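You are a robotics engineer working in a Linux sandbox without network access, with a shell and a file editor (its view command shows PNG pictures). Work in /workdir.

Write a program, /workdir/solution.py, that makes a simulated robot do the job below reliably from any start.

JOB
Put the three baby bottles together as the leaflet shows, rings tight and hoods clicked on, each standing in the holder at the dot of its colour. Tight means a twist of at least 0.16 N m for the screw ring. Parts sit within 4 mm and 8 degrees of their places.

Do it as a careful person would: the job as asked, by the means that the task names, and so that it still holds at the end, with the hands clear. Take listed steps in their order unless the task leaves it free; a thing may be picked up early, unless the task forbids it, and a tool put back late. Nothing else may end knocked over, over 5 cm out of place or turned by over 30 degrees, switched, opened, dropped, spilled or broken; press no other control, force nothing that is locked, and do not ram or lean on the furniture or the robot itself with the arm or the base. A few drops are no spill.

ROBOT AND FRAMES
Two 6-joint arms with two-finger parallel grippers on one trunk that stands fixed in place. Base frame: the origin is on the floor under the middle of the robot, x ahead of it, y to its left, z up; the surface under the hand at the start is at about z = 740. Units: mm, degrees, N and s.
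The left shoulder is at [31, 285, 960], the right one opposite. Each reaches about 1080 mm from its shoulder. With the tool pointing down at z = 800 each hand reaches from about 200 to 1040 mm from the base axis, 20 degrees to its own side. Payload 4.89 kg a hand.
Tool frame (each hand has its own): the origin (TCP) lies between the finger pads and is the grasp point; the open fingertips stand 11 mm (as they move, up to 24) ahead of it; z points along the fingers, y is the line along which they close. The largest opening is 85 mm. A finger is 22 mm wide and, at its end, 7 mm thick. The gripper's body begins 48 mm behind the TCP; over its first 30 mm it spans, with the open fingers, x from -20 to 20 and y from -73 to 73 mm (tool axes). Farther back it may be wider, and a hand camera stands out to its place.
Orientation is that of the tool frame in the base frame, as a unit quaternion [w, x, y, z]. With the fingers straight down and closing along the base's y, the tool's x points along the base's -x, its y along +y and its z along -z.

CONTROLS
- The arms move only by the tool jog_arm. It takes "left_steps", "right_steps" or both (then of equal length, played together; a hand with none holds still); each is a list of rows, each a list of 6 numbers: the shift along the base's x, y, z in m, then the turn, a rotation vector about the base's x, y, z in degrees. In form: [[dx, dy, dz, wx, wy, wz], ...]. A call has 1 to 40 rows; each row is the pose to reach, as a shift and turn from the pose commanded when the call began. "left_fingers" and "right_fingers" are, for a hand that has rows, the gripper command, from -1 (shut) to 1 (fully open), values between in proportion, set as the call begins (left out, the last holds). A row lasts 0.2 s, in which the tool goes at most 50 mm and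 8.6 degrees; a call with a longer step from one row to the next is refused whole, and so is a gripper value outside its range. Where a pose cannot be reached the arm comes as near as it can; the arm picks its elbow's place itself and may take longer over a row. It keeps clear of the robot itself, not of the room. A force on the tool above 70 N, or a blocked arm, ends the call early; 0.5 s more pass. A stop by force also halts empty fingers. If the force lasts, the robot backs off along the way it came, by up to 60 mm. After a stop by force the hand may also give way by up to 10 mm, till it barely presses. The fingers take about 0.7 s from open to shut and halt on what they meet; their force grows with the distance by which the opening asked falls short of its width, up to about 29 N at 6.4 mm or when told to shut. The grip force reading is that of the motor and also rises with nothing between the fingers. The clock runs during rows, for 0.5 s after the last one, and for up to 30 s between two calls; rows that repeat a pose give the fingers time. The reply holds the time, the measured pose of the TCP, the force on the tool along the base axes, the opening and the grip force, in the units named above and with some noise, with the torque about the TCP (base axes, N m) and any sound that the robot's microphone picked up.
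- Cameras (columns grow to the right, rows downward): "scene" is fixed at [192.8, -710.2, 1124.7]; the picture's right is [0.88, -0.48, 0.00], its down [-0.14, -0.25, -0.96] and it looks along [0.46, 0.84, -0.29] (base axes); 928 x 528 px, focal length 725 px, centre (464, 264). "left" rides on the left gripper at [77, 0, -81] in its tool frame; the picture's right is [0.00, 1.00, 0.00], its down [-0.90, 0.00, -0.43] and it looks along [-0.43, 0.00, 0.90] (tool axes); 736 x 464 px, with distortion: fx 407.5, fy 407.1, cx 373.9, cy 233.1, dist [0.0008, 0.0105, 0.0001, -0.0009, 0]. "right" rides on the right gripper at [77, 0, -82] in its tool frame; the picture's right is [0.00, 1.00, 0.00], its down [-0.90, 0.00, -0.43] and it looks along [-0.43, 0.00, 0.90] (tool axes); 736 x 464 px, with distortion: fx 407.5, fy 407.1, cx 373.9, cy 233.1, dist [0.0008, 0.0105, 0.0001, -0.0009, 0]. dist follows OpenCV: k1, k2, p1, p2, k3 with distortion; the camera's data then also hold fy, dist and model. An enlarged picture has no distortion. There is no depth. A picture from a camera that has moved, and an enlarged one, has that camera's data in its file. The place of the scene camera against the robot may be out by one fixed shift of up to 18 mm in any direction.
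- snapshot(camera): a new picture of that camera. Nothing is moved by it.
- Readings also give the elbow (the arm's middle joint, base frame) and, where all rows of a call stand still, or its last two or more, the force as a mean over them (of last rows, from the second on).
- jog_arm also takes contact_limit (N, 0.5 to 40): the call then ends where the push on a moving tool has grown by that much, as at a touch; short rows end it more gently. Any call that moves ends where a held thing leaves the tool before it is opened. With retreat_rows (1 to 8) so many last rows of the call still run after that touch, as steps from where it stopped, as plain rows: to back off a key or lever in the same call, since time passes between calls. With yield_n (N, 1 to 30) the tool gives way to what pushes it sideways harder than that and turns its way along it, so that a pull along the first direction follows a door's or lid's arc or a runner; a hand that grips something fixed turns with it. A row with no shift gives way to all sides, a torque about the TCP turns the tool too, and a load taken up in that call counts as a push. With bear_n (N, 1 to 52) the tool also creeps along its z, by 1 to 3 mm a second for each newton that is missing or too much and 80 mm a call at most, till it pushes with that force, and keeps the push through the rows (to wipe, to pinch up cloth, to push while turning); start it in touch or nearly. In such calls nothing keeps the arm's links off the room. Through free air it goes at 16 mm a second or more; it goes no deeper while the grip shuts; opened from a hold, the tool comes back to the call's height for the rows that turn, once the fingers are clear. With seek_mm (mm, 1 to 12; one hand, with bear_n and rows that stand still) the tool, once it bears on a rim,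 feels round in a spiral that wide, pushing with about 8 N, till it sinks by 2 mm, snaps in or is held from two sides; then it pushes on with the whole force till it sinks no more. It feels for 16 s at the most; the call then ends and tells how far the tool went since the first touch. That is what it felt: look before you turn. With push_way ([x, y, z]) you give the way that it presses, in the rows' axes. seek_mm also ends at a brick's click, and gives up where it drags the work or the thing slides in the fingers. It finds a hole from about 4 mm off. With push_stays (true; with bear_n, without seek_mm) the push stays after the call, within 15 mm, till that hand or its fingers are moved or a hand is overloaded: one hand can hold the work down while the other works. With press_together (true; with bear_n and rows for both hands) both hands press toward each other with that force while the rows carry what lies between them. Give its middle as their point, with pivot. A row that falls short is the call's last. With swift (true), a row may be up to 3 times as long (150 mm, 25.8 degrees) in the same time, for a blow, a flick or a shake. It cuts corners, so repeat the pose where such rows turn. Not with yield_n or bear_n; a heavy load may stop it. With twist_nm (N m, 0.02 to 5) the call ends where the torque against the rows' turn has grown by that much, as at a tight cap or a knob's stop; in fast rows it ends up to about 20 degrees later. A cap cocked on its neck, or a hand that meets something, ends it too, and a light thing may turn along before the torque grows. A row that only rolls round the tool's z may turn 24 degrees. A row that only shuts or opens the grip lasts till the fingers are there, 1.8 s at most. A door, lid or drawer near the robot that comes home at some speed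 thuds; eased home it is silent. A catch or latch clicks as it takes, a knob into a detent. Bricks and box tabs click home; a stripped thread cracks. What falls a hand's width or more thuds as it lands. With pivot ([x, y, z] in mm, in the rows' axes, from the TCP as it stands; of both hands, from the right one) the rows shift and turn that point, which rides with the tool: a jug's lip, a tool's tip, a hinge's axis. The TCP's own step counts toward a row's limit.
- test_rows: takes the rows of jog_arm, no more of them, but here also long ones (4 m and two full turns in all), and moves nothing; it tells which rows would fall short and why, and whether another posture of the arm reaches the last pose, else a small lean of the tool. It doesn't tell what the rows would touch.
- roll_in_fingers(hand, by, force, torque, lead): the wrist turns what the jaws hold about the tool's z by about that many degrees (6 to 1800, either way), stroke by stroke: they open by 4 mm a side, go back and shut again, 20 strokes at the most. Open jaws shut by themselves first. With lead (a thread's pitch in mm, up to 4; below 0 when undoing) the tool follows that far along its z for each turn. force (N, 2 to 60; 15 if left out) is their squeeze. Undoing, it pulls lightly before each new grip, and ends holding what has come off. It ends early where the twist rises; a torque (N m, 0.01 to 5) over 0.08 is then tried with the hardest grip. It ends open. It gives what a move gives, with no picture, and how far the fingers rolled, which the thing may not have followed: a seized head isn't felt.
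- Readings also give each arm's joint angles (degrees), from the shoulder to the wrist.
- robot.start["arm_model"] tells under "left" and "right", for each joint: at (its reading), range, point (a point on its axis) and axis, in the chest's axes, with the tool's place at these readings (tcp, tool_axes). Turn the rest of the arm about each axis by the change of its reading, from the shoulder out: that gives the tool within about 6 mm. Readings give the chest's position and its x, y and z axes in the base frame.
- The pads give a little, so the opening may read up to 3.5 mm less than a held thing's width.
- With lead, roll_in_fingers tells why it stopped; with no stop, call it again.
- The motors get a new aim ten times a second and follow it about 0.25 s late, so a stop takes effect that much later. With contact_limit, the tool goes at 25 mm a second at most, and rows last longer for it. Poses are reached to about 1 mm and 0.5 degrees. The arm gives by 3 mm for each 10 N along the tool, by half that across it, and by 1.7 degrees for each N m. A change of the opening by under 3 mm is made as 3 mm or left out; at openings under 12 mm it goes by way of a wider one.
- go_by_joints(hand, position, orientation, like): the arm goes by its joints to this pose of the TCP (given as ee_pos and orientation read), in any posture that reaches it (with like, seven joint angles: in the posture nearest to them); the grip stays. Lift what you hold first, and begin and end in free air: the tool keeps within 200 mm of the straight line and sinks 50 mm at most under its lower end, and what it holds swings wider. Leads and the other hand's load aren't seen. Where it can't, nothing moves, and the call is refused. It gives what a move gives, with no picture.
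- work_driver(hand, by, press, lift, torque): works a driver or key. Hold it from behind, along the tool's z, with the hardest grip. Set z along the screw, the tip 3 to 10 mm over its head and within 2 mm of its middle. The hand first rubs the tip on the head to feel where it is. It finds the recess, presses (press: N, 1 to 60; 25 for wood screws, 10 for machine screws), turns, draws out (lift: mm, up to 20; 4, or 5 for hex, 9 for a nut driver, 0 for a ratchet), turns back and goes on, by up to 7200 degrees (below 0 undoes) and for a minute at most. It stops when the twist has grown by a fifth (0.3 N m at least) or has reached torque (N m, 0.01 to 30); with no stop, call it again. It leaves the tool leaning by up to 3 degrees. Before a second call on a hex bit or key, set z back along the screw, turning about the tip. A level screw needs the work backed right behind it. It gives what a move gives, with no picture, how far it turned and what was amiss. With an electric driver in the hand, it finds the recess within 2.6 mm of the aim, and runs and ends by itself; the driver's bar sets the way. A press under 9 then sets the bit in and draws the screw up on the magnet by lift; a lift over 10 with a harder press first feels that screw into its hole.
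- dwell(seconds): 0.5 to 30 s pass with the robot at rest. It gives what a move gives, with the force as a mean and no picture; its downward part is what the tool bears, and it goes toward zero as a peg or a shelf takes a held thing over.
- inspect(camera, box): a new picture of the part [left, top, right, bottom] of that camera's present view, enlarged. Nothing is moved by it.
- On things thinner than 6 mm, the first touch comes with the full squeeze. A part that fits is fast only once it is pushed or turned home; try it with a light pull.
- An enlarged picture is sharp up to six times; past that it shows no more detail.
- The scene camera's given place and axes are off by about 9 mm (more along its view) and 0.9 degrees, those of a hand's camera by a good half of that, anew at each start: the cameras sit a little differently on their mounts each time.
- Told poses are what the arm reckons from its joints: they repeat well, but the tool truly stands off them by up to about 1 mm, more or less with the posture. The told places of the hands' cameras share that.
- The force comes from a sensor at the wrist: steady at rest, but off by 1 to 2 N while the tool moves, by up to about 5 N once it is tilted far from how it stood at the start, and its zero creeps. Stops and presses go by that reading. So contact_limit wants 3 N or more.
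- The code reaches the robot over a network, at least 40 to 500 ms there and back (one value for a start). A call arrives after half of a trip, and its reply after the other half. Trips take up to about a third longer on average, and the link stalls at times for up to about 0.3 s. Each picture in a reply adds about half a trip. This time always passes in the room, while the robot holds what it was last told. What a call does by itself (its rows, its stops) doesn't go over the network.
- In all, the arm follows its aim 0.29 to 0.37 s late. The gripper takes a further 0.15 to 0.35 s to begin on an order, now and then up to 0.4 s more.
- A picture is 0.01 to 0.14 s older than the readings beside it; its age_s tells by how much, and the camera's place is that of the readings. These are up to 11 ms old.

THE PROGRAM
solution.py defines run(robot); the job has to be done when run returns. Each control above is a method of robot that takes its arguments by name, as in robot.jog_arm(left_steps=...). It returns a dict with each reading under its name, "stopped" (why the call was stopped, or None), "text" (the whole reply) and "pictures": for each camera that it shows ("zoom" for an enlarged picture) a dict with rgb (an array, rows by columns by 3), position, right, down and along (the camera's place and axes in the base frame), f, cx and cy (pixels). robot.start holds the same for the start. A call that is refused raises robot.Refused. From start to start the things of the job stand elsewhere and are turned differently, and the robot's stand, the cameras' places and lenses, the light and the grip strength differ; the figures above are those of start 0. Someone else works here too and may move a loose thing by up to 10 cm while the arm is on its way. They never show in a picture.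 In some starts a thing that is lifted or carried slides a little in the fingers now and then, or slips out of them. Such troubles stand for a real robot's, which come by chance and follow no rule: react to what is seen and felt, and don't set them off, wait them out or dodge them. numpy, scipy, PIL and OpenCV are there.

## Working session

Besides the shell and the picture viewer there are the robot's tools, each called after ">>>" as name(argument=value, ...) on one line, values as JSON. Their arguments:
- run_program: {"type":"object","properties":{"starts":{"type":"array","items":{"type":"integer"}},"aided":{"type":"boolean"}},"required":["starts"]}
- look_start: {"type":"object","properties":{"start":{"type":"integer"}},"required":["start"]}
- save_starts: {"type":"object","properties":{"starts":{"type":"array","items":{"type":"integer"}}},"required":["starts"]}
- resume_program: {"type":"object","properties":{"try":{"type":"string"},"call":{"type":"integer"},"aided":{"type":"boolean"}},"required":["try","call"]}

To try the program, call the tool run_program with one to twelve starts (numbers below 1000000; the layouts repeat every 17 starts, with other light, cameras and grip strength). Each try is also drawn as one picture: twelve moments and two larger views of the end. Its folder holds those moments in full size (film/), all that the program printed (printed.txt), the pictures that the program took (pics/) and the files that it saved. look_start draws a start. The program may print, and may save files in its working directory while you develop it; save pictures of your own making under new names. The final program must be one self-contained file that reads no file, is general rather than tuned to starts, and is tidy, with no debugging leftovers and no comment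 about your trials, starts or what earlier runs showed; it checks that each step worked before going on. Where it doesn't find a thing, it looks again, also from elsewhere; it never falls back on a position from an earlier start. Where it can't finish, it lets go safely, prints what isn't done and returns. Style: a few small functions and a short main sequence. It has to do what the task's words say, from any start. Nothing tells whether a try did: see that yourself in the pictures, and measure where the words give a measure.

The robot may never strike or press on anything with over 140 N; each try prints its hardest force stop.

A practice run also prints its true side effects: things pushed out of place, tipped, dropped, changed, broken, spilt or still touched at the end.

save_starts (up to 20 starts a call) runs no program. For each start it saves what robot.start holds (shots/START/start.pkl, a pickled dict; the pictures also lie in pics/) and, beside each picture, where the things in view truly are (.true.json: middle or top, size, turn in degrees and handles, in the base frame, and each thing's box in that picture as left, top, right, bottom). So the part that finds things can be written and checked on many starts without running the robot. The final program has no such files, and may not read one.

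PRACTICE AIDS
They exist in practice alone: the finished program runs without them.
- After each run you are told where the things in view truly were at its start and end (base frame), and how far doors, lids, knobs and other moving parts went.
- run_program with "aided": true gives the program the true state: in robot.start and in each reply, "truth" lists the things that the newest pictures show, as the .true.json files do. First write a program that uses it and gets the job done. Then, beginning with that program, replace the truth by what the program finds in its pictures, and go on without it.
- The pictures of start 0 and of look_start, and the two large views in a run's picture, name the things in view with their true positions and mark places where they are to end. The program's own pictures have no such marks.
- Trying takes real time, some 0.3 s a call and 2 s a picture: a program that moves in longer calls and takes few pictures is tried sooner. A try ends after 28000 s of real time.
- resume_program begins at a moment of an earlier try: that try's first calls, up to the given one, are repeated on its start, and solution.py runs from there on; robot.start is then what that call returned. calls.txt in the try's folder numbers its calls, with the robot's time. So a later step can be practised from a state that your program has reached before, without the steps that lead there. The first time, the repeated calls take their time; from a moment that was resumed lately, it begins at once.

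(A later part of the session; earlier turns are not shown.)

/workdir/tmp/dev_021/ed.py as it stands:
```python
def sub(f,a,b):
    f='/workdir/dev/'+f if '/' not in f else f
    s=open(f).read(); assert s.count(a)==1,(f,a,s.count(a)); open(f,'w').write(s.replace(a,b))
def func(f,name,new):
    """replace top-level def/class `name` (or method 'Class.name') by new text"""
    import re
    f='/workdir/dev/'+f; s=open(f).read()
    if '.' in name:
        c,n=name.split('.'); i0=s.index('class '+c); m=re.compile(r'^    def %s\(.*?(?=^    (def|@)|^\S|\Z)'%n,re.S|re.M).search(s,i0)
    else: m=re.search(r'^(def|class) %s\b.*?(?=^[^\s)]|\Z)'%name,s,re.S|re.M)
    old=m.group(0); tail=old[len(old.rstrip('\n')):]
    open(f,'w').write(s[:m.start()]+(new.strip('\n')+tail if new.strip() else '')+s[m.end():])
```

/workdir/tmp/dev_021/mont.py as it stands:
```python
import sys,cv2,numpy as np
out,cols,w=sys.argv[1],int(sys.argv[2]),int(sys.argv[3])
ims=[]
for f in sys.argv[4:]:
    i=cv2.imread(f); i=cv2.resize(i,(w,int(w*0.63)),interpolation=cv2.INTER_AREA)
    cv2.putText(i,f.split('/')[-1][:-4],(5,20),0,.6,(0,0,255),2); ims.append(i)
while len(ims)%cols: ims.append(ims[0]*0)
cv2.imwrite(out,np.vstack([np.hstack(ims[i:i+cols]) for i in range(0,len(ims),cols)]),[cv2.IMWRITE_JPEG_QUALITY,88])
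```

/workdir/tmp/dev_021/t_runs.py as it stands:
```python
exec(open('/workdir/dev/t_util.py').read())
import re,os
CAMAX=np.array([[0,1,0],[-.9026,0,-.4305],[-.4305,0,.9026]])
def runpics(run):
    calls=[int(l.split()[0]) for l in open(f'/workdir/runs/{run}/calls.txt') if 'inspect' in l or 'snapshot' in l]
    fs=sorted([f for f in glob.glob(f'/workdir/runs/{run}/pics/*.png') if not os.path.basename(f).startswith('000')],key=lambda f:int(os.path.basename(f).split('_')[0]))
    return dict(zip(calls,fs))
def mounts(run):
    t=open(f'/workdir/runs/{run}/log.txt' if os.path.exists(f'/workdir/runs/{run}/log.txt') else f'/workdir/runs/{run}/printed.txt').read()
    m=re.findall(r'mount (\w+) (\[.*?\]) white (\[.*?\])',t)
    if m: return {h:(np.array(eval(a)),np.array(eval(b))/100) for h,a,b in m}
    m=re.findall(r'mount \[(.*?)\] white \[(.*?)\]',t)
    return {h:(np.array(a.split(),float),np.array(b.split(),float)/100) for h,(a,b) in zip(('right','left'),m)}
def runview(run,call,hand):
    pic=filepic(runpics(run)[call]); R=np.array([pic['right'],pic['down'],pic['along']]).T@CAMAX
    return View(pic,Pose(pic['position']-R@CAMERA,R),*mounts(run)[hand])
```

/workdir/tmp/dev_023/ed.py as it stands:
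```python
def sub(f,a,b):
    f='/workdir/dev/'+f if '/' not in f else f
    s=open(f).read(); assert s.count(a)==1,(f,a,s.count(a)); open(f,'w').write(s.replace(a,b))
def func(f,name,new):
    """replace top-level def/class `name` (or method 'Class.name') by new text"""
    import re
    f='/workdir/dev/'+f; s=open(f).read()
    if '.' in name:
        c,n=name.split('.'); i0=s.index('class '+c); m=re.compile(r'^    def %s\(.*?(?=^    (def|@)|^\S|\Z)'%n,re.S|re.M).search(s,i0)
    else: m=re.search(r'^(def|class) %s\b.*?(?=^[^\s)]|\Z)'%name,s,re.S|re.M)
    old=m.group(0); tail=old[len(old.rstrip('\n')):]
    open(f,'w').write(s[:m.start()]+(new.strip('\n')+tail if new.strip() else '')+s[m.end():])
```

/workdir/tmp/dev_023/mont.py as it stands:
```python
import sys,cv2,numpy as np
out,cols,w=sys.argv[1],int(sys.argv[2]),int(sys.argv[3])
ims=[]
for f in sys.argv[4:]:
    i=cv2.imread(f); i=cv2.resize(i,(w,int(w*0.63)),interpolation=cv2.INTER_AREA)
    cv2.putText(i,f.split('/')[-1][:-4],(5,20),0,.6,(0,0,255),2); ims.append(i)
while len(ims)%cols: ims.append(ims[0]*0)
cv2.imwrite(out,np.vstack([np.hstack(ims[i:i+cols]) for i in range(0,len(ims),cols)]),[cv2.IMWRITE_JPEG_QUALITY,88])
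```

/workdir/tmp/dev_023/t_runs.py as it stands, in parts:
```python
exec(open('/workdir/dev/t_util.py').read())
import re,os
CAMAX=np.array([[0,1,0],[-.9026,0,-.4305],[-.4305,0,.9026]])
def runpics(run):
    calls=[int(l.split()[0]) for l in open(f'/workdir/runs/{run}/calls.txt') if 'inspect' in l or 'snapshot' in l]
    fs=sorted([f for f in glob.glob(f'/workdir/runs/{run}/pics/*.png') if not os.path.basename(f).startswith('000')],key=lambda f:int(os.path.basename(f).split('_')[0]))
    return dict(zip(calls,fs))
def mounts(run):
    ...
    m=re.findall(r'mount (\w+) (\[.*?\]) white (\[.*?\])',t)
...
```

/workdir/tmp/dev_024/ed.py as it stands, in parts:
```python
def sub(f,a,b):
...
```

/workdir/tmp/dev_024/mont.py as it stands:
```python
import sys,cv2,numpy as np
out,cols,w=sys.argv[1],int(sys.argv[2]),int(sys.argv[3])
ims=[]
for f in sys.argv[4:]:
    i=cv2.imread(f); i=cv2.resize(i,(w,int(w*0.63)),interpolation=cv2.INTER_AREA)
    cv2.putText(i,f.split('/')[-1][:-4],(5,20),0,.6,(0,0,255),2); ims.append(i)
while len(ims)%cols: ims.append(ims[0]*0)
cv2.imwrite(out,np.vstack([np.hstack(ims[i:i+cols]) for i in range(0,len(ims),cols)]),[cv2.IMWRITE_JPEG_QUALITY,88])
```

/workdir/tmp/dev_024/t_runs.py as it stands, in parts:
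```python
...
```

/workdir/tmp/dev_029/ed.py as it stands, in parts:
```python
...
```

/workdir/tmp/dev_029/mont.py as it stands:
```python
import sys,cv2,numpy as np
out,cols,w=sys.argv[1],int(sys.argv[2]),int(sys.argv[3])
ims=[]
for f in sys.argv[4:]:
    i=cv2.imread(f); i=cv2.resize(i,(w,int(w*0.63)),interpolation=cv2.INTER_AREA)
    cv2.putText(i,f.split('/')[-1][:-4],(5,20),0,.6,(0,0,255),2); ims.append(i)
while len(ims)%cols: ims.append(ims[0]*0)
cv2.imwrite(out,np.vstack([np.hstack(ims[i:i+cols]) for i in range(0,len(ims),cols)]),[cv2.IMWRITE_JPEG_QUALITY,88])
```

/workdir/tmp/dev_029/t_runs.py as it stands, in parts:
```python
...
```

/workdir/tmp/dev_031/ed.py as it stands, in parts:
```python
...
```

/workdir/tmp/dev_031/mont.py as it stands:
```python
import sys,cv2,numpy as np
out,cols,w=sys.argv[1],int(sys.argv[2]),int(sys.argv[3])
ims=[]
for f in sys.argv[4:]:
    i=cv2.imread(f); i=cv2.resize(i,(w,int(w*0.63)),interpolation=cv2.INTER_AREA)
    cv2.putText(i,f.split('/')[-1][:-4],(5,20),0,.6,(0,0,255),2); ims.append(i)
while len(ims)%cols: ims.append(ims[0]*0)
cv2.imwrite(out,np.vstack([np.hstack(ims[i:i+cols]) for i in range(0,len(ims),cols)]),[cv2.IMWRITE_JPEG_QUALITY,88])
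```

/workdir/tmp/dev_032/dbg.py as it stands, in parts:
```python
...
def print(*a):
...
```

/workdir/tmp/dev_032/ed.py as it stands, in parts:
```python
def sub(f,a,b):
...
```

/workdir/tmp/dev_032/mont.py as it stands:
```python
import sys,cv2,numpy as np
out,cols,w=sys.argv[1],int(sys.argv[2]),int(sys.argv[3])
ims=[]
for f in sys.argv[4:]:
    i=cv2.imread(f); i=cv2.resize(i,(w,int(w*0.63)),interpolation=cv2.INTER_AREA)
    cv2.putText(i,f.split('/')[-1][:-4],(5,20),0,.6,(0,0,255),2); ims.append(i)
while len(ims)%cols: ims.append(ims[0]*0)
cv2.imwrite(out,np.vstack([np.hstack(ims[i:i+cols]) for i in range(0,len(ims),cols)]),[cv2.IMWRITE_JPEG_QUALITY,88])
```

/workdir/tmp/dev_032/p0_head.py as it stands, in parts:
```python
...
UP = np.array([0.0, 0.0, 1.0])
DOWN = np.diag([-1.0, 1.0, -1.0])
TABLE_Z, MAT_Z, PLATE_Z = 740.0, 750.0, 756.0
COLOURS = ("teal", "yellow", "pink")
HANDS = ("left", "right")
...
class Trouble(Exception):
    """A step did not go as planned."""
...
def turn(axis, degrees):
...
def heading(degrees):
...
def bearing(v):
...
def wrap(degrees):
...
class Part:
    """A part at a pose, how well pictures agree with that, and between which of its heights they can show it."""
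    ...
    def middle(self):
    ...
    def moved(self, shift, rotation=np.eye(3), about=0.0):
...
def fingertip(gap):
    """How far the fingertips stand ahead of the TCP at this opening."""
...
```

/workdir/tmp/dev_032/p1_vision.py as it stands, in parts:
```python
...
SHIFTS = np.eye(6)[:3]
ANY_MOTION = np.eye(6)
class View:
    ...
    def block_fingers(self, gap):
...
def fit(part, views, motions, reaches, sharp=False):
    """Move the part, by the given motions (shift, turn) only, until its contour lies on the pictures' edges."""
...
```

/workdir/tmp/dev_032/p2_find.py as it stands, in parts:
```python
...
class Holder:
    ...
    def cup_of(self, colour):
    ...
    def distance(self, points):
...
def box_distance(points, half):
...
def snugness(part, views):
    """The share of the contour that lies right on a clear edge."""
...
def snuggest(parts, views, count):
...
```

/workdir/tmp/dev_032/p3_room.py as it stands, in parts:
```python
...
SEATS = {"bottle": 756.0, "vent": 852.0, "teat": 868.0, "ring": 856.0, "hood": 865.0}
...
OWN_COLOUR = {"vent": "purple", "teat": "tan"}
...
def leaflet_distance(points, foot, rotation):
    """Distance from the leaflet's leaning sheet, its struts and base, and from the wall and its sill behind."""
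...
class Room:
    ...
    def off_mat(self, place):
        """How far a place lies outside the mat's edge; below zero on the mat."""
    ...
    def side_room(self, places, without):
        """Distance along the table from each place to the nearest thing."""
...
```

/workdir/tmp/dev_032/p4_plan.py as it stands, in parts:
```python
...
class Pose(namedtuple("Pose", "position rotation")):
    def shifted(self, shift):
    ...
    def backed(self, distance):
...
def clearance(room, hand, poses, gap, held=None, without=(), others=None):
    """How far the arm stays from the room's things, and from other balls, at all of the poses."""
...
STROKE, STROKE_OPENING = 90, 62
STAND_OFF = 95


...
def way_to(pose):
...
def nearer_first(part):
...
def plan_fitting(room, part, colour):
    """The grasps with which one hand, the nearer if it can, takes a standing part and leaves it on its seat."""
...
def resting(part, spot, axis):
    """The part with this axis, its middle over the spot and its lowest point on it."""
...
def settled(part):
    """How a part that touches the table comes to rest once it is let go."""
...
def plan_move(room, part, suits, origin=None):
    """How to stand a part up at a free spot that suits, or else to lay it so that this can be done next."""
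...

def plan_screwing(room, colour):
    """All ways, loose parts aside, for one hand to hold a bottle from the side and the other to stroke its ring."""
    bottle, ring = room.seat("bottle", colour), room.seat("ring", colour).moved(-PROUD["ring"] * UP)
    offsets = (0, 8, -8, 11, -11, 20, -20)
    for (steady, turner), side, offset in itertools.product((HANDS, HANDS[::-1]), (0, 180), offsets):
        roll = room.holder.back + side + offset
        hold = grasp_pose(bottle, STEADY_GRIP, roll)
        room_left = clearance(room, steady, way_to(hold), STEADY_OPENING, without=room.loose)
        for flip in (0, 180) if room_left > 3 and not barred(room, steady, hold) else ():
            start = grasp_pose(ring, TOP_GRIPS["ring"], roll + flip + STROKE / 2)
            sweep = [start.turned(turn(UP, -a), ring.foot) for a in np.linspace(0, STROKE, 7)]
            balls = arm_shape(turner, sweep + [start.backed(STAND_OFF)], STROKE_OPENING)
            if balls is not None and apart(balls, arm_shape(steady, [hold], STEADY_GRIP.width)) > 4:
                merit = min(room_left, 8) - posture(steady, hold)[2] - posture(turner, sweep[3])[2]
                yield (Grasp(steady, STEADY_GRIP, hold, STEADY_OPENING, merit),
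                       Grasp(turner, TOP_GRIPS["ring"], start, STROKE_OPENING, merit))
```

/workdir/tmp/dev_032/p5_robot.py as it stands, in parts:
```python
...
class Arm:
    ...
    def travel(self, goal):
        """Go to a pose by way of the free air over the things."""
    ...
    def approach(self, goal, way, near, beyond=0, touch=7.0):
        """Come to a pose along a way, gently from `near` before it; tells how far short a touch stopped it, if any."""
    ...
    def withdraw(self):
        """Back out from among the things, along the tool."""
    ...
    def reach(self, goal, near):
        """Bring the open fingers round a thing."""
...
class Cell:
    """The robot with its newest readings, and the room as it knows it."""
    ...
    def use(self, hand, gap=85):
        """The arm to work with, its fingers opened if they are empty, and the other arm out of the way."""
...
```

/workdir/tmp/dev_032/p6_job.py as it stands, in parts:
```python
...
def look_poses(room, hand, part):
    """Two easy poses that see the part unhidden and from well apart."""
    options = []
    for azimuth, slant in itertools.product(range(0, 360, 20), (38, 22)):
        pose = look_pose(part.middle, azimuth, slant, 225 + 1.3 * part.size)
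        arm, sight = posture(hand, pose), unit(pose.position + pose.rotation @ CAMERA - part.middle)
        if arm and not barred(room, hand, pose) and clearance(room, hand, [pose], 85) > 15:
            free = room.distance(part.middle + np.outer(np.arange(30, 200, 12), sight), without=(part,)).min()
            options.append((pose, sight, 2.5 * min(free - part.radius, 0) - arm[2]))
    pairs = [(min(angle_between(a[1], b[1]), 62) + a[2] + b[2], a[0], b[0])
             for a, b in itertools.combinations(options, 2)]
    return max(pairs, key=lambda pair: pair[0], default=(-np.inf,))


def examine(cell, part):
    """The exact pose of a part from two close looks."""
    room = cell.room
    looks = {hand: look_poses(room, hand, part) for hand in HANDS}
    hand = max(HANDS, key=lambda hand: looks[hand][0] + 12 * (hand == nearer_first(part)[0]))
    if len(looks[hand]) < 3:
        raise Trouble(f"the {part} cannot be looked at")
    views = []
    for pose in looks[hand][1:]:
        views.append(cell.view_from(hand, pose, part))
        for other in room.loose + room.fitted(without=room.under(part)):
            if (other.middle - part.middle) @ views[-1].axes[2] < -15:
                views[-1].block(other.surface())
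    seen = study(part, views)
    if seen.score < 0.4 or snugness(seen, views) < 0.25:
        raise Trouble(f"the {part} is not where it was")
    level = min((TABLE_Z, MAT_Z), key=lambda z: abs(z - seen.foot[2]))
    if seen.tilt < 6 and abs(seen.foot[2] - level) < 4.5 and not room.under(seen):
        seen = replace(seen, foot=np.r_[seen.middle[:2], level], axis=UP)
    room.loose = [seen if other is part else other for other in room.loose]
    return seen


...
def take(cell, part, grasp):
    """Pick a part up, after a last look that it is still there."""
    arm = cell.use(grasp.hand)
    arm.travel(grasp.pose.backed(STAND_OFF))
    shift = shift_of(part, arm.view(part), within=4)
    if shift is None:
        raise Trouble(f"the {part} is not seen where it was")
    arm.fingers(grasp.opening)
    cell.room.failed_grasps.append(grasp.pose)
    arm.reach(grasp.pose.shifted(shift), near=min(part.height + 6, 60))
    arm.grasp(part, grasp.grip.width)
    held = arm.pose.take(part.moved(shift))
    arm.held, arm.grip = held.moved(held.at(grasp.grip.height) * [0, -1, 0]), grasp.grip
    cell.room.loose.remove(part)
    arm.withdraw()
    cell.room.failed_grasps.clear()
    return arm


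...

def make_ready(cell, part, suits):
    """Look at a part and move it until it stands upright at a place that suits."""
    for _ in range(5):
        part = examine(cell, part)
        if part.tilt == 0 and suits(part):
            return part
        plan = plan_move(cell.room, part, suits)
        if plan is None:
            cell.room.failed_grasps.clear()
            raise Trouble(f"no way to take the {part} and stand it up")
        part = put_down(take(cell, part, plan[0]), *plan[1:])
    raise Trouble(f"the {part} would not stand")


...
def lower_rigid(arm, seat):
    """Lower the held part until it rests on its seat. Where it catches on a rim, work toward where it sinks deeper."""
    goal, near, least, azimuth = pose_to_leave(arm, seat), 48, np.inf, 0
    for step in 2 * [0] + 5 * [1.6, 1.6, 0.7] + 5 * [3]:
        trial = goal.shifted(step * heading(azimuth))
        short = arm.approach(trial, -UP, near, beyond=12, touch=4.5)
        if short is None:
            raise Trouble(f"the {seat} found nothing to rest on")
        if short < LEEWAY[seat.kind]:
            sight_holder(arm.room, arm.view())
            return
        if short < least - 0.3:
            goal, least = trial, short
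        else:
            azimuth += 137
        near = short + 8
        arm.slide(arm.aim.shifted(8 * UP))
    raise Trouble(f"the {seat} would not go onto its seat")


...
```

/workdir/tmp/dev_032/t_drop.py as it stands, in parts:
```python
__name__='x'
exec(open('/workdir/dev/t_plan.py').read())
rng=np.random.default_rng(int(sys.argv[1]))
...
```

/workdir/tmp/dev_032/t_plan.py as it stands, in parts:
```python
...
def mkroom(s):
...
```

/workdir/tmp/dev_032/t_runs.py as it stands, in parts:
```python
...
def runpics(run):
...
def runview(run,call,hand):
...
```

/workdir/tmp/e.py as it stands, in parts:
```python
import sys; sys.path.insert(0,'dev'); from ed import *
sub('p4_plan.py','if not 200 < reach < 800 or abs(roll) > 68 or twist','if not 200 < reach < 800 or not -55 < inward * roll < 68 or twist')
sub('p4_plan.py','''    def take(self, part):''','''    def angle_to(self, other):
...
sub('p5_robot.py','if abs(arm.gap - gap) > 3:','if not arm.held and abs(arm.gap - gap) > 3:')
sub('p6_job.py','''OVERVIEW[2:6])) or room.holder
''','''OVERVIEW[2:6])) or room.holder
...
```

```bash
cd /workdir; python dev/mont.py tmp/m.png 3 500 runs/033_start247/fit_0706_068_study.jpg runs/033_start247/fit_0706_069_study.jpg runs/033_start247/fit_0710_070_refind.jpg $(ls runs/033_start269/fit_1256*) $(ls runs/033_start266/fit_0626*); grep -n 'lower_rigid.*ring' -A18 runs/033_start266/log.txt | grep -v 'stopped in row' | tail -42 | cut -c1-150 | head -30; n=$(grep -n 'lower_rigid.*bottle' runs/024_start152/log.txt | head -3); echo "$n" | cut -c1-150
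```

```text
391- 750 1305.7      <yellow hood [793.2 341.6 752.3] t4 s0.98 [err [-3.5  1.3  2.7] true tilt 0]>
--
405: 769 1344.8   lower_rigid left <teal ring [796.9  70.3 861. ] t0 s0.00 [err [  0.9  -0.7 -95. ] true tilt 1]>
407- 771 1350.3      approach left [796.9  70.1 884.2] short 9.50 off [0.7 0.1 9.5] F [-0.8 -0.2 -0.5]
409- 774 1354.3      approach left [796.9  70.1 884.2] short 9.70 off [-0.3 -0.3  9.7] F [-0.5 -0.4 -0.6]
411- 777 1358.2      approach left [795.8  71.2 884.2] short 9.90 off [ 0.3 -0.2  9.9] F [-0.8 -0.1 -1. ]
413- 780 1362.0      approach left [797.   68.5 884.2] short 9.80 off [ 0.1 -0.1  9.8] F [-0.8 -0.3 -1.6]
415- 783 1365.9      approach left [797.4  70.6 884.2] short 9.80 off [-0.4  0.5  9.8] F [-0.8 -0.6 -1. ]
417- 786 1369.8      approach left [795.3  69.9 884.2] short 10.00 off [-0.   0.6 10. ] F [-0.9 -0.1 -0.4]
419- 789 1373.7      approach left [798.2  69.2 884.2] short 9.60 off [-0.1  0.2  9.6] F [-0.6 -0.4 -0.8]
421- 792 1377.6      approach left [796.8  70.8 884.2] short 9.70 off [-0.3  0.5  9.7] F [-0.6 -0.7 -0.6]
423- 795 1381.5      approach left [796.1  68.7 884.2] short 9.60 off [ 0.5 -0.8  9.6] F [-0.9 -0.2 -0.8]
--
478: 911 1623.5   lower_rigid right <yellow ring [712.2  62.9 861. ] t0 s0.00 [err [-87.8  -7.1   5. ] true tilt 0]>
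480- 913 1629.7      approach right [712.2  63.1 884.6] short 1.80 off [ 0.3 -0.   1.8] F [ 1.  -0.9  0.1]
481- 914 1629.7        H[713.5  61.3 756. ] -84.35 dots 3
482- 918 1634.5     seen <yellow ring [712.8  61.9 861. ] t0 s0.98 [err [ 0.8 -0.1  0. ] true tilt 0]> snug 0.47 shift [ 0.6 -1.   0. ] 
483- 918 1634.5   make_room_to_screw  yellow
484- 918 1634.5   = make_room_to_screw (<left h58 lean-65 op68 m-13 tilt65> <right h6 lean0 op62 m-13 tilt0>) 
485- 918 1634.5   steady_bottle  yellow <left h58 lean-65 op68 m-13 tilt65>
486- 923 1647.1      seen <yellow bottle [712.8  61.1 755.9] t0 s0.99 [err [ 0.8 -0.9 -0.1] true tilt 0]> snug 0.66 shift [-0.7 -0.2 -0.1] 
487- 925 1652.9      approach left [710.7  69.7 818.1] short None off [-0.4  0.  -0.1] F [ 0.2  0.7 -2.4]
488- 926 1655.1      fingers left 0 -> 51.6 31.5 F [ 0.8  0.6 -2.5]
489- 926 1655.1   = steady_bottle left 
490- 931 1663.8     seen <yellow ring [710.8  62.6 861. ] t0 s0.93 [err [-0.2  0.6  0. ] true tilt 0]> snug 0.52 shift [-2.7  1.3  0. ] 
491- 934 1670.4     approach right [710.8  62.6 879.3] short None off [-0.3 -0.   0.3] F [ 1.  -0.6  0. ]
492- 936 1673.6      fingers right 0 -> 49.7 31.6 F [ 0.9 -1.   2.8]
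493- 938 1678.1   = stroke_ring (89.60 0) 
494- 940 1683.9      fingers right 0 -> 49.7 32.1 F [ 0.8 -1.2 -0.1]
495- 942 1688.4   = stroke_ring (89.64 0) 
40: 124  183.2   lower_rigid right <teal bottle [636.2 175.8 756. ] t0 s0.00 [err [  -1.8    0.8 -151. ] true tilt 1]>
85: 204  345.0   lower_rigid left <yellow bottle [635.9  90.2 756. ] t0 s0.00 [err [ -0.1 -85.8   0. ] true tilt 0]>
102: 236  401.7   lower_rigid right <pink bottle [637.2   3.5 756. ] t0 s0.00 [err [  1.2 -86.5   0. ] true tilt 0]>
```

View /workdir/tmp/m.png

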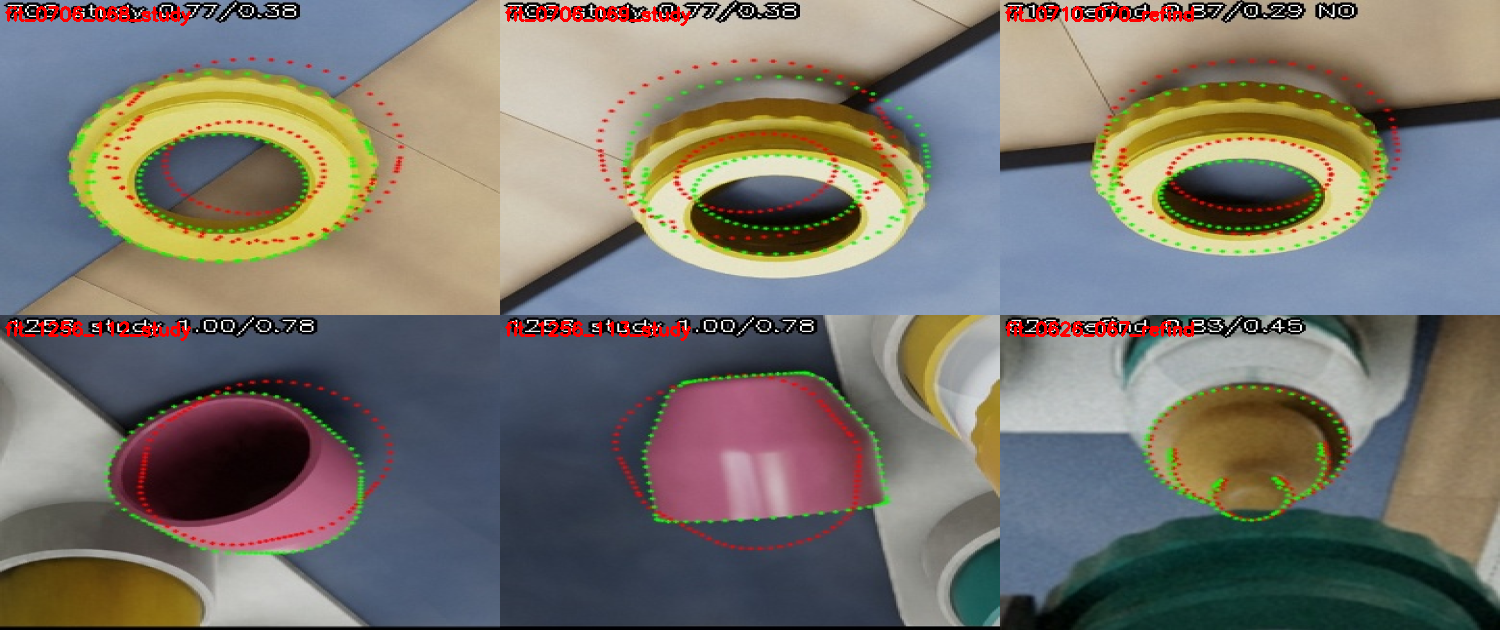

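```bash
cd /workdir; cat > tmp/t247.py <<'E'
__name__='x'
exec(open('/workdir/dev/t_runs.py').read())
def jiggle(seen,views):
    tries=[fit(seen.moved(rise*UP),views,SHIFTS[:2],(5,3,2),sharp=True) for rise in (-9,-6,-3,3,6,9)]
    tries=[fit(p,views,ANY_MOTION,(2,1.5,1,1),sharp=True) for p in snuggest(tries,views,2)]
    return snuggest([seen]+tries,views,1)[0]
import sys
for run in sys.argv[1:]:
    rp=runpics(run); L=open(f'/workdir/runs/{run}/log.txt').read().splitlines()
    for i,l in enumerate(L):
        m=re.search(r'^ *(\d+) .* study <(?:(\w+) )?(\w+) \[(.*?)\] t(\d+) s(\S+) \[err \[(.*?)\] true tilt (\d+)\]> snug (\S+)',l)
        if not m or float(m.group(9))>0.52 or float(m.group(6))<0.3: continue
        c=int(m.group(1)); cs=[k for k in rp if k<=c][-2:]
        e=re.search(r'\[(.*?)\] t(\d+)',[x for x in L[:i] if 'examine  <' in x][-1])
        kind=m.group(3); colour=m.group(2) or OWN_COLOUR[kind]
        foot=np.array(m.group(4).split(),float); true=foot-np.array(m.group(7).split(),float)
        if int(m.group(5))>12: continue
        best=None
        for hand in HANDS:
            vs=[runview(run,k,hand) for k in cs]
            for v in vs: v.block_fingers(85)
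            p=fit(Part(kind,colour,foot),vs,ANY_MOTION,(1.5,1,1,1),sharp=True); s=snugness(p,vs)+p.score-np.linalg.norm(p.foot-foot)/5
            if best is None or s>best[0]: best=(s,p,vs)
        _,p,vs=best; t0=time.process_time(); q=jiggle(p,vs)
        print(run,c,kind,'err',(p.foot-true).round(1),'%.2f %.2f'%(p.score,snugness(p,vs)),'->',(q.foot-true).round(1),'t%.0f %.2f %.2f'%(q.tilt,q.score,snugness(q,vs)),'%.1fs'%(time.process_time()-t0),flush=True)
E
python tmp/t247.py 033_start247 $(ls runs | grep -E '^03[123]_' | grep -v 033_start247) 2>&1 | cut -c1-150 | head -70
```

```text
033_start247 706 ring err [-2.  -1.9 -5.1] 0.77 0.38 -> [ 0.6 -0.1  1. ] t1 0.84 0.68 0.7s
033_start247 749 ring err [-1.8 -2.  -4.9] 0.76 0.39 -> [ 0.6 -0.1  1.2] t1 0.85 0.67 0.6s
033_start247 791 ring err [-1.2 -2.5 -4.9] 0.78 0.40 -> [0.5 0.  1. ] t1 0.89 0.68 0.6s
033_start247 829 ring err [-1.7 -1.9 -4.7] 0.78 0.39 -> [ 0.7 -0.1  1.4] t1 0.84 0.67 0.6s
033_start247 871 ring err [-1.8 -1.9 -5.4] 0.77 0.38 -> [ 0.8 -0.2  0.7] t1 0.83 0.68 0.6s
031_start205 111 bottle err [-0.6  1.2  1.2] 0.85 0.52 -> [-0.6  1.2  1.2] t1 0.85 0.52 0.7s
031_start205 222 bottle err [-0.9  0.9  2.4] 0.95 0.51 -> [-0.9  0.9  2.4] t0 0.95 0.51 0.8s
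031_start207 236 bottle err [0.6 0.1 1.2] 0.89 0.51 -> [0.6 0.1 1.2] t1 0.89 0.51 0.8s
031_start209 485 teat err [ 0.6 -2.6 -4. ] 0.74 0.41 -> [1.3 1.2 0.7] t0 0.88 0.69 0.6s
031_start217 184 bottle err [ 0.1 -0.1  1. ] 0.85 0.52 -> [ 0.1 -0.1  1. ] t1 0.85 0.52 0.8s
031_start220 203 bottle err [-0.3  0.9  0.6] 0.75 0.44 -> [-0.3  0.9  0.6] t1 0.75 0.44 0.8s
031_start220 524 ring err [-1.2  2.7 -3.2] 0.80 0.40 -> [ 0.9 -0.7  1. ] t0 0.79 0.69 0.7s
031_start224 190 bottle err [1.2 0.4 1.1] 0.87 0.50 -> [1.4 0.4 1.1] t0 0.88 0.50 0.8s
032_start233 314 vent err [0.4 0.4 1.5] 0.60 0.51 -> [0.4 0.4 1.4] t3 0.59 0.52 0.6s
032_start233 433 teat err [ 0.4 -0.3  0.9] 0.60 0.50 -> [ 0.4 -0.3  0.9] t0 0.60 0.50 0.6s
032_start233 463 teat err [ 0.2 -0.2  0.8] 0.58 0.49 -> [ 0.2 -0.2  0.8] t0 0.58 0.50 0.6s
032_start245 289 vent err [ 0.9 -0.6  0.9] 0.92 0.51 -> [ 0.7 -0.6  1. ] t2 0.92 0.51 0.6s
032_start245 344 vent err [ 0.7 -0.1  1. ] 1.00 0.52 -> [0.5 0.  0.8] t2 1.00 0.53 0.6s
033_start254 170 bottle err [-1.6 -1.1  1.5] 0.29 0.07 -> [-0.3 -2.1 -1.4] t7 0.76 0.40 0.9s
033_start260 167 bottle err [0.3 1.  2.4] 0.37 0.09 -> [ 0.7  0.4 -0.1] t8 0.70 0.41 0.8s
033_start260 173 bottle err [-1.   0.9  1.1] 0.37 0.11 -> [0.2 0.2 0.1] t8 0.70 0.41 0.6s
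033_start260 462 bottle err [-0.7 -0.3  1. ] 0.78 0.49 -> [-0.7 -0.3  1. ] t1 0.78 0.49 0.6s
033_start260 516 bottle err [-0.9 -0.3 -0.1] 0.59 0.38 -> [-0.9 -0.3 -0.1] t1 0.59 0.38 0.6s
033_start260 522 bottle err [-0.8 -0.6  0.2] 0.60 0.38 -> [-0.8 -0.6  0.2] t1 0.60 0.38 0.7s
```

```bash
cd /workdir; python - <<'E'
import sys; sys.path.insert(0,'dev')
from ed import *
open('dev/p2_find.py','a').write('''

def best_height(part, views):
    """The snuggest of the fits that begin a little higher or lower: one view alone can hold a fit at a false depth."""
    tries = [fit(part.moved(rise * UP), views, SHIFTS[:2], (5, 3, 2), sharp=True) for rise in (-9, -6, -3, 3, 6, 9)]
    tries = [fit(p, views, ANY_MOTION, (2, 1.5, 1, 1), sharp=True) for p in snuggest(tries, views, 2)]
    return snuggest([part] + tries, views, 1)[0]
''')
sub('p6_job.py','''    level = min((TABLE_Z, MAT_Z), key''','''    seen = best_height(seen, views)
    level = min((TABLE_Z, MAT_Z), key''')
sub('p6_job.py','2 * [0] + 5 * [1.6, 1.6, 0.7] + 5 * [3]','2 * [0] + 4 * [1.6, 1.6, 0.7] + 6 * [2.3, 3]')
sub('p4_plan.py','STAND_OFF = 95\n','STAND_OFF, PUSH = 95, 60\n')
sub('p4_plan.py','''def plan_screwing(room, colour):''','''def plan_push(room, part):
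    """A hand, the pose of its shut fingers behind a part, and the way along which they push it to the most room."""
    surface, ways = part.surface(), np.array([heading(azimuth) for azimuth in range(0, 360, 20)])
    rotations = [turn(UP, roll) @ turn(heading(90), lean) @ DOWN
                 for lean in (0, 20, -20, 35, -35) for roll in range(0, 360, 30)]
    for way in ways[np.argsort(-room.side_room(part.middle + PUSH * ways, part))]:
        track = [share * PUSH * way for share in (0.25, 0.5, 0.75, 1)]
        if room.distance(np.vstack([surface + shift + 8 * UP for shift in track[:3]]), without=(part,)).min() < 0:
            continue
        behind = part.middle + (((surface - part.middle) @ way).min() - 14) * way
        tip = np.r_[behind[:2], surface[:, 2].min() + 13]
        for rotation, hand in itertools.product(rotations, nearer_first(part)):
            start = Pose(tip - fingertip(0) * rotation[:, 2], rotation)
            stroke = [start.shifted(shift) for shift in track]
            if (clearance(room, hand, [start], 0) > 3 and clearance(room, hand, way_to(start), 0) > 3
                    and clearance(room, hand, stroke + way_to(stroke[-1]), 0, without=(part,)) > 3):
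                return hand, start, way
    return None


def plan_screwing(room, colour):''')
sub('p6_job.py','''def make_ready(cell, part, suits):''','''def push_free(cell, part):
    """Push a part that the fingers cannot get round away from what hems it in."""
    plan = plan_push(cell.room, part)
    if plan:
        hand, start, way = plan
        arm = cell.use(hand, 0)
        arm.travel(start.backed(STAND_OFF))
        arm.reach(start, near=50)
        arm.approach(start.shifted(PUSH * way), way, near=PUSH, touch=5)
        arm.withdraw()


def make_ready(cell, part, suits):''')
sub('p6_job.py','''            cell.room.failed_grasps.clear()
            raise Trouble(f"no way to take the {part} and stand it up")''','''            cell.room.failed_grasps.clear()
            push_free(cell, part)
            raise Trouble(f"there was no way to take the {part} and stand it up")''')
E
grep -n "'plan_move'\|\"plan_move\"\|put_away" dev/dbg.py | cut -c1-260
cat > dev/t_near.py <<'E'
__name__='x'
exec(open('/workdir/dev/t_plan.py').read())
rng=np.random.default_rng(int(sys.argv[1])); where=sys.argv[3]
for kind,tilt in [('teat',110),('vent',78),('vent',180),('ring',180),('ring',0),('hood',90),('hood',110),('hood',180),('bottle',90)]:
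    if len(sys.argv)>4 and kind+str(tilt) not in sys.argv[4:]: continue
    res=[]
    for k in range(int(sys.argv[2])):
        s=int(rng.choice([0,5,6,13,19,20,24,26,28,29])); room=mkroom(s)
        order=list(SEATS); 
        for kk in order[:order.index(kind)]:
            for c in COLOURS: room.built[c].append(kk)
            room.loose=[p for p in room.loose if p.kind!=kk]
        old=[p for p in room.loose if p.kind==kind][0]; room.loose.remove(old); colour=old.colour if old.colour in COLOURS else 'teal'
        def place(spot,az):
            spot=np.r_[spot[:2],MAT_Z if room.off_mat(spot)<0 else TABLE_Z]
            loc=(spot-room.holder.cup_of(room.holder.order[1]))@turn(UP,room.holder.back)
            if box_distance(loc[:2]-[-10,0],[48,131])<0: spot[2]=PLATE_Z
            part=resting(old,spot,turn(heading(az),tilt)@UP); return part,room.distance(part.surface()+[0,0,1]).min()
        while True:
            spot=room.holder.cup_of(colour)+np.r_[rng.uniform(-190,420),rng.uniform(-400,400),0]
            part,d=place(spot,rng.uniform(0,360)); sf=part.surface()
            gap={'holder':lambda:room.holder.distance(sf+[0,0,6]).min(),'leaflet':lambda:leaflet_distance(sf,*room.leaflet).min()+99*(part.middle[0]>room.leaflet[0][0]+10),
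                 'far':lambda:990-part.middle[0]+99*(leaflet_distance(sf,*room.leaflet).min()<15)}[where]()
            if d>0.5 and gap<9: break
        room.loose.append(part); t0=time.process_time(); txt=''
        if where=='far': txt+='x%.0f y%.0f w%.0f '%(*part.middle[:2],room.leaflet[0][0]+205-part.middle[0])
        for k in range(6):
            if where=='far' and max(look_poses(room,h,part)[0] for h in HANDS)==-np.inf: txt+='NOLOOK '
            plan=part.tilt==0 and plan_fitting(room,part,colour)
            if plan: txt+='ok'; break
            mv=plan_move(room,part,lambda p:plan_fitting(room,p,colour))
            if not mv:
                pp=plan_push(room,part)
                if not pp: txt+='NONE'; break
                txt+='push%.0f '%wrap(bearing(pp[2])-room.holder.back)
                room.loose.remove(part); part=part.moved(45*pp[2]); room.loose.append(part); continue
            txt+='m '
            room.loose.remove(part); part=settled(mv[2]); room.loose.append(part)
        res.append(txt+' %.0fs'%(time.process_time()-t0))
    print(kind,tilt,' | '.join(res),flush=True)
E
nproc; (timeout 550 python dev/t_near.py 1 10 holder teat110 vent78 vent180 ring180 > tmp/n1.txt & timeout 550 python dev/t_near.py 1 10 holder ring0 hood90 hood110 hood180 bottle90 > tmp/n2.txt & wait); cat tmp/n1.txt tmp/n2.txt
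```

```text
90:for _n in "do_step clear_hands put_away take put_down examine lower_soft lower_rigid check_bottle look_at_seat make_room_to_screw steady_bottle press_hood plan_move".split(): _wrap(_n)
2
teat 110 NONE 11s | m m ok 11s | push104 m ok 13s | push81 m m ok 23s | m m ok 11s | m ok 3s | m ok 5s | m ok 3s | m m ok 12s | m m ok 9s
vent 78 m m ok 6s | m ok 2s | m m ok 7s | push80 m ok 8s | m ok 2s | m ok 3s | m ok 2s | m ok 2s | m ok 2s | m m ok 6s
vent 180 m m ok 4s | m m ok 4s | m m ok 4s | m m ok 4s | m m ok 4s | m m ok 3s | m m ok 3s | m m ok 3s | m m ok 3s | m m ok 4s
ring 180 m m ok 8s | push40 m ok 10s | m m ok 7s | m m ok 9s | push-59 push-79 m m ok 22s | m m ok 7s | m m ok 6s | m m ok 10s | m ok 2s | push-163 push177 NONE 14s
ring 0 m ok 5s | ok 0s | m ok 5s | ok 0s | ok 0s | ok 0s | ok 0s | m ok 4s | ok 0s | m ok 5s
hood 90 m ok 2s | NONE 4s | m ok 2s | m ok 2s | m ok 2s | m ok 2s | m m ok 5s | m ok 2s | m ok 2s | m ok 2s
hood 110 m ok 3s | m ok 2s | push-79 m m ok 11s | m ok 1s | m ok 2s | m ok 1s | m m ok 5s | m ok 3s | m ok 2s | m m ok 6s
hood 180 m m ok 4s | NONE 5s | m m ok 4s | m m ok 4s | m m ok 3s | m m ok 6s | m m ok 4s | m m ok 3s | push-59 m m ok 6s | m m ok 3s
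bottle 90 m ok 2s | m ok 2s | m ok 3s | m ok 3s | m ok 3s | m ok 3s | m ok 2s | m ok 2s | m ok 2s | m ok 3s
```

```bash
cd /workdir; python - <<'E'
import sys; sys.path.insert(0,'dev')
from ed import *
sub('t_near.py',"if not pp: txt+='NONE'; break","if not pp:\n                    T=turn(UP,room.holder.back); txt+='NONE loc%s ax%s lf%.0f'%(((part.middle-room.holder.cup_of(room.holder.order[1]))@T).round(),(part.axis@T).round(1),leaflet_distance(part.surface(),*room.leaflet).min())+' s%d nb%.0f'%(s,min(q.distance(part.surface()).min() for q in room.loose if q is not part)); break")
E
(timeout 560 python dev/t_near.py 2 8 leaflet teat110 vent78 ring180 ring0 hood110 bottle90 > tmp/n1.txt & (timeout 300 python dev/t_near.py 1 14 far bottle90 hood110 teat110;  timeout 250 python dev/t_near.py 1 10 holder teat110 vent78 vent180 ring180 | grep NONE) > tmp/n2.txt & wait); cat tmp/n1.txt tmp/n2.txt
```

```text
teat 110 push-176 push-16 push-136 push-116 push-96 push-96  24s | push-180 NONE loc[159. 232.  -5.] ax[-0.9  0.  -0.3] lf17 s6 nb3 8s | NONE loc[-243.  174.   -5.] ax[-0.9 -0.1 -0.3] lf8 s28 nb13 4s | push-156 push-176 push-176 push-176 push-156 m  19s | push-100 push-100 NONE loc[ 167. -101.   -5.] ax[-0.1  0.9 -0.3] lf16 s13 nb160 14s | m ok 3s | m m ok 10s | push-120 push100 push120 push100 push100 m  15s
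vent 78 NONE loc[191.  72.  -0.] ax[ 0.  -1.   0.2] lf0 s26 nb14 4s | m ok 1s | m ok 3s | NONE loc[-37. 161.  -0.] ax[-0.6  0.8  0.2] lf3 s28 nb109 4s | push100 push100 m ok 7s | push99 push-101 m ok 8s | m ok 1s | push99 m ok 6s
ring 180 m m ok 9s | m m ok 7s | m m ok 8s | push101 push121 push-119 push101 push-99 push81  24s | push180 push120 push100 push100 m m  17s | m m ok 4s | m m ok 4s | push79 m m ok 7s
ring 0 ok 0s | ok 0s | ok 0s | m ok 2s | m ok 2s | m ok 1s | ok 0s | ok 0s
hood 110 push100 push100 m m ok 4s | push101 push-99 m ok 4s | m ok 1s | m ok 1s | m ok 1s | push140 m ok 2s | push100 m ok 3s | m m ok 2s
bottle 90 m ok 1s | m ok 1s | m ok 1s | m ok 1s | m ok 1s | m ok 1s | m ok 1s | m ok 1s
teat 110 x999 y550 w43 m m ok 9s | x985 y-193 w111 m ok 2s | x996 y572 w93 m ok 2s | x1003 y541 w93 m m ok 6s | x1073 y555 w63 NOLOOK push100 NOLOOK push120 m ok 9s | x1010 y393 w79 m m ok 11s | x1050 y-303 w42 push-16 NONE loc[438. 284.  -5.] ax[ 0.9  0.1 -0.3] lf36 s28 nb364 7s | x1028 y520 w68 m m ok 9s | x1036 y-226 w56 m ok 4s | x1037 y430 w59 m ok 3s | x1036 y-145 w60 NOLOOK m m ok 16s | x981 y546 w61 m ok 2s | x1009 y554 w32 push121 m m ok 12s | x1076 y-97 w60 NOLOOK NONE loc[ 340. -227.   -5.] ax[ 0.2  0.9 -0.3] lf26 s13 nb310 3s
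hood 110 x987 y432 w46 m m ok 6s | x983 y456 w50 m m ok 4s | x987 y-299 w55 m m ok 5s | x1040 y-155 w96 NOLOOK m m ok 5s | x992 y473 w99 m m ok 5s | x992 y570 w48 m m ok 4s | x1040 y-204 w49 m m ok 4s | x1045 y-254 w44 m m ok 4s | x1049 y-297 w47 m m ok 4s | x994 y543 w39 m m ok 4s | x1020 y-310 w76 m m ok 4s | x993 y388 w47 m ok 1s | x991 y451 w42 m m ok 4s | x1081 y-238 w55 NOLOOK m ok 2s
bottle 90 x1018 y-243 w78 m m ok 5s | x1001 y-147 w91 m ok 2s | x986 y-230 w103 m ok 1s | x990 y-302 w43 m m ok 5s | x996 y472 w45 m m ok 4s | x995 y455 w97 m m ok 4s | x1002 y-200 w89 m m ok 4s | x1033 y479 w63 m ok 1s | x1015 y-296 w77 m ok 1s | x993 y-140 w143 m m ok 12s | x982 y-70 w114 m m ok 4s | x1024 y481 w72 m m ok 4s | x996 y463 w100 m ok 1s | x986 y452 w55 m m ok 3s
teat 110 NONE loc[ -42. -108.   11.] ax[ 0.4 -0.8 -0.3] lf210 s19 nb71 5s | m m ok 5s | push104 m ok 6s | push81 m m ok 10s | m m ok 5s | m ok 1s | m ok 2s | m ok 1s | m m ok 5s | m m ok 4s
ring 180 m m ok 4s | push40 m ok 4s | m m ok 3s | m m ok 4s | push-59 push-79 m m ok 10s | m m ok 4s | m m ok 4s | m m ok 4s | m ok 1s | push-163 push177 NONE loc[ -26. -150.    3.] ax[ 0.  0. -1.] lf-2 s20 nb96 7s
```

```bash
cd /workdir; python - <<'E'
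import sys; sys.path.insert(0,'dev')
from ed import *
sub('p6_job.py','''itertools.product(range(0, 360, 20), (38, 22)):''','''itertools.product(range(0, 360, 20), (38, 22, 54)):''')
sub('p6_job.py','''            options.append((pose, sight, 2.5 * min(free - part.radius, 0) - arm[2]))''','''            options.append((pose, sight, 2.5 * min(free - part.radius, 0) - arm[2] - max(0, slant - 38)))''')
sub('p4_plan.py','''    for way in ways[np.argsort(-room.side_room(part.middle + PUSH * ways, part))]:
''','''    gains = room.side_room(part.middle + PUSH * ways, part) - room.side_room(part.middle[None], part)
    for way in ways[np.argsort(-gains)][:(gains > -10).sum()]:
''')
sub('dbg.py','press_hood plan_move"','press_hood plan_move push_free best_height"')
E
cat > dev/resume.py <<'E'

# ================= DEV ONLY: begin in the middle of a try
_Cell_init = Cell.__init__
def _ci(self, robot):
    start = dict(robot.start); start["pictures"] = {}
    for h in HANDS:
        r = robot.snapshot(camera=h); pics = r["pictures"]; start.update({k: v for k, v in r.items() if k != "pictures"}); start["pictures"][h] = pics[h]
    class R:
        def __getattr__(s, n): return getattr(robot, n)
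    rb = R(); rb.start = start
    _Cell_init(self, rb)
    for c in COLOURS:
        self.room.built[c] = list(SEATS)[:BUILT[c]]
        self.room.finished |= {(k, c) for k in self.room.built[c]}
Cell.__init__ = _ci
E
sed -n 1,30p dev/dbg.py | cut -c1-170; grep -n -E '^ *(108[0-9]) ' runs/033_start269/log.txt | cut -c1-120; grep -E '^108[0-6] ' runs/033_start269/calls.txt
timeout 300 python dev/t_near.py 1 14 far teat110 hood110
```

```text
# ================= DEV ONLY
import time as _t, functools as _f, traceback as _tb
np.set_printoptions(precision=1, suppress=True, linewidth=200)
_S = {"n": 0, "truth": [], "clock": 0, "depth": 0, "pic": 0}
_KIND = {'baby bottle': 'bottle', 'vent insert': 'vent', 'bottle teat': 'teat', 'screw ring': 'ring', 'bottle hood': 'hood', 'bottle holder': 'holder'}
def _log(*a):
    with open("log.txt", "a") as f: _print("%4d %6.1f %s" % (_S["n"], _S["clock"], " " * _S["depth"]), *a, file=f)
_print = print
def print(*a):
    _log(*a); _print(*[str(x)[:110] if "Traceback" not in str(x) else x for x in a])
def _true(part):
    c = [t for t in _S["truth"] if _KIND.get(t["name"]) == part.kind]
    if not c: return ""
    t = min(c, key=lambda t: np.linalg.norm(np.array(t["centre"]) - part.middle))
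    return " [err %s true tilt %s]" % (part.middle - t["centre"], t["tilt"])
def _d(x):
    if isinstance(x, Part): return "<%s %s t%.0f s%.2f%s>" % (x, x.foot, x.tilt, x.score, _true(x))
    if isinstance(x, Grasp): return "<%s h%g lean%g op%g m%.0f tilt%.0f>" % (x.hand, x.grip.height, x.grip.lean, x.opening, x.merit, angle_between(x.pose.rotation[:, 2], 
    if isinstance(x, Arm): return x.hand
    if isinstance(x, Pose): return "P%s" % x.position
    if isinstance(x, Holder): return "H%s %.2f" % (x.cup_of(x.order[1]), x.back)
    if isinstance(x, (Cell, Room, View)) or callable(x): return ""
    if isinstance(x, list) and x and isinstance(x[0], tuple) and not hasattr(x[0], "_fields"): return ""
    if isinstance(x, (tuple, list)): return "(" + " ".join(map(_d, x))[:700] + ")"
    if isinstance(x, float): return "%.2f" % x
    return str(x)
def _wrap(name, head=True, after=None):
    f = globals()[name]
575:1081 1952.0  survey 
1080 1950.9 s jog_arm
1081 1952.0 s jog_arm
1082 1953.9 s jog_arm
1083 1955.6 s jog_arm
1084 1956.8 s jog_arm
1085 1956.9 s snapshot
1086 1958.5 s jog_arm
teat 110 x999 y550 w43 m m ok 4s | x985 y-193 w111 m ok 1s | x996 y572 w93 m ok 2s | x1003 y541 w93 m m ok 4s | x1073 y555 w63 push100 push120 m ok 4s | x1010 y393 w79 m m ok 5s | x1050 y-303 w42 push-16 NONE loc[438. 284.  -5.] ax[ 0.9  0.1 -0.3] lf36 s28 nb364 3s | x1028 y520 w68 m m ok 4s | x1036 y-226 w56 m ok 2s | x1037 y430 w59 m ok 1s | x1036 y-145 w60 m m ok 10s | x981 y546 w61 m ok 1s | x1009 y554 w32 push121 m m ok 6s | x1076 y-97 w60 NONE loc[ 340. -227.   -5.] ax[ 0.2  0.9 -0.3] lf26 s13 nb310 1s
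hood 110 x987 y432 w46 m m ok 2s | x983 y456 w50 m m ok 2s | x987 y-299 w55 m m ok 2s | x1040 y-155 w96 m m ok 3s | x992 y473 w99 m m ok 2s | x992 y570 w48 m m ok 2s | x1040 y-204 w49 m m ok 2s | x1045 y-254 w44 m m ok 2s | x1049 y-297 w47 m m ok 2s | x994 y543 w39 m m ok 2s | x1020 y-310 w76 m m ok 2s | x993 y388 w47 m ok 0s | x991 y451 w42 m m ok 2s | x1081 y-238 w55 m ok 1s
```

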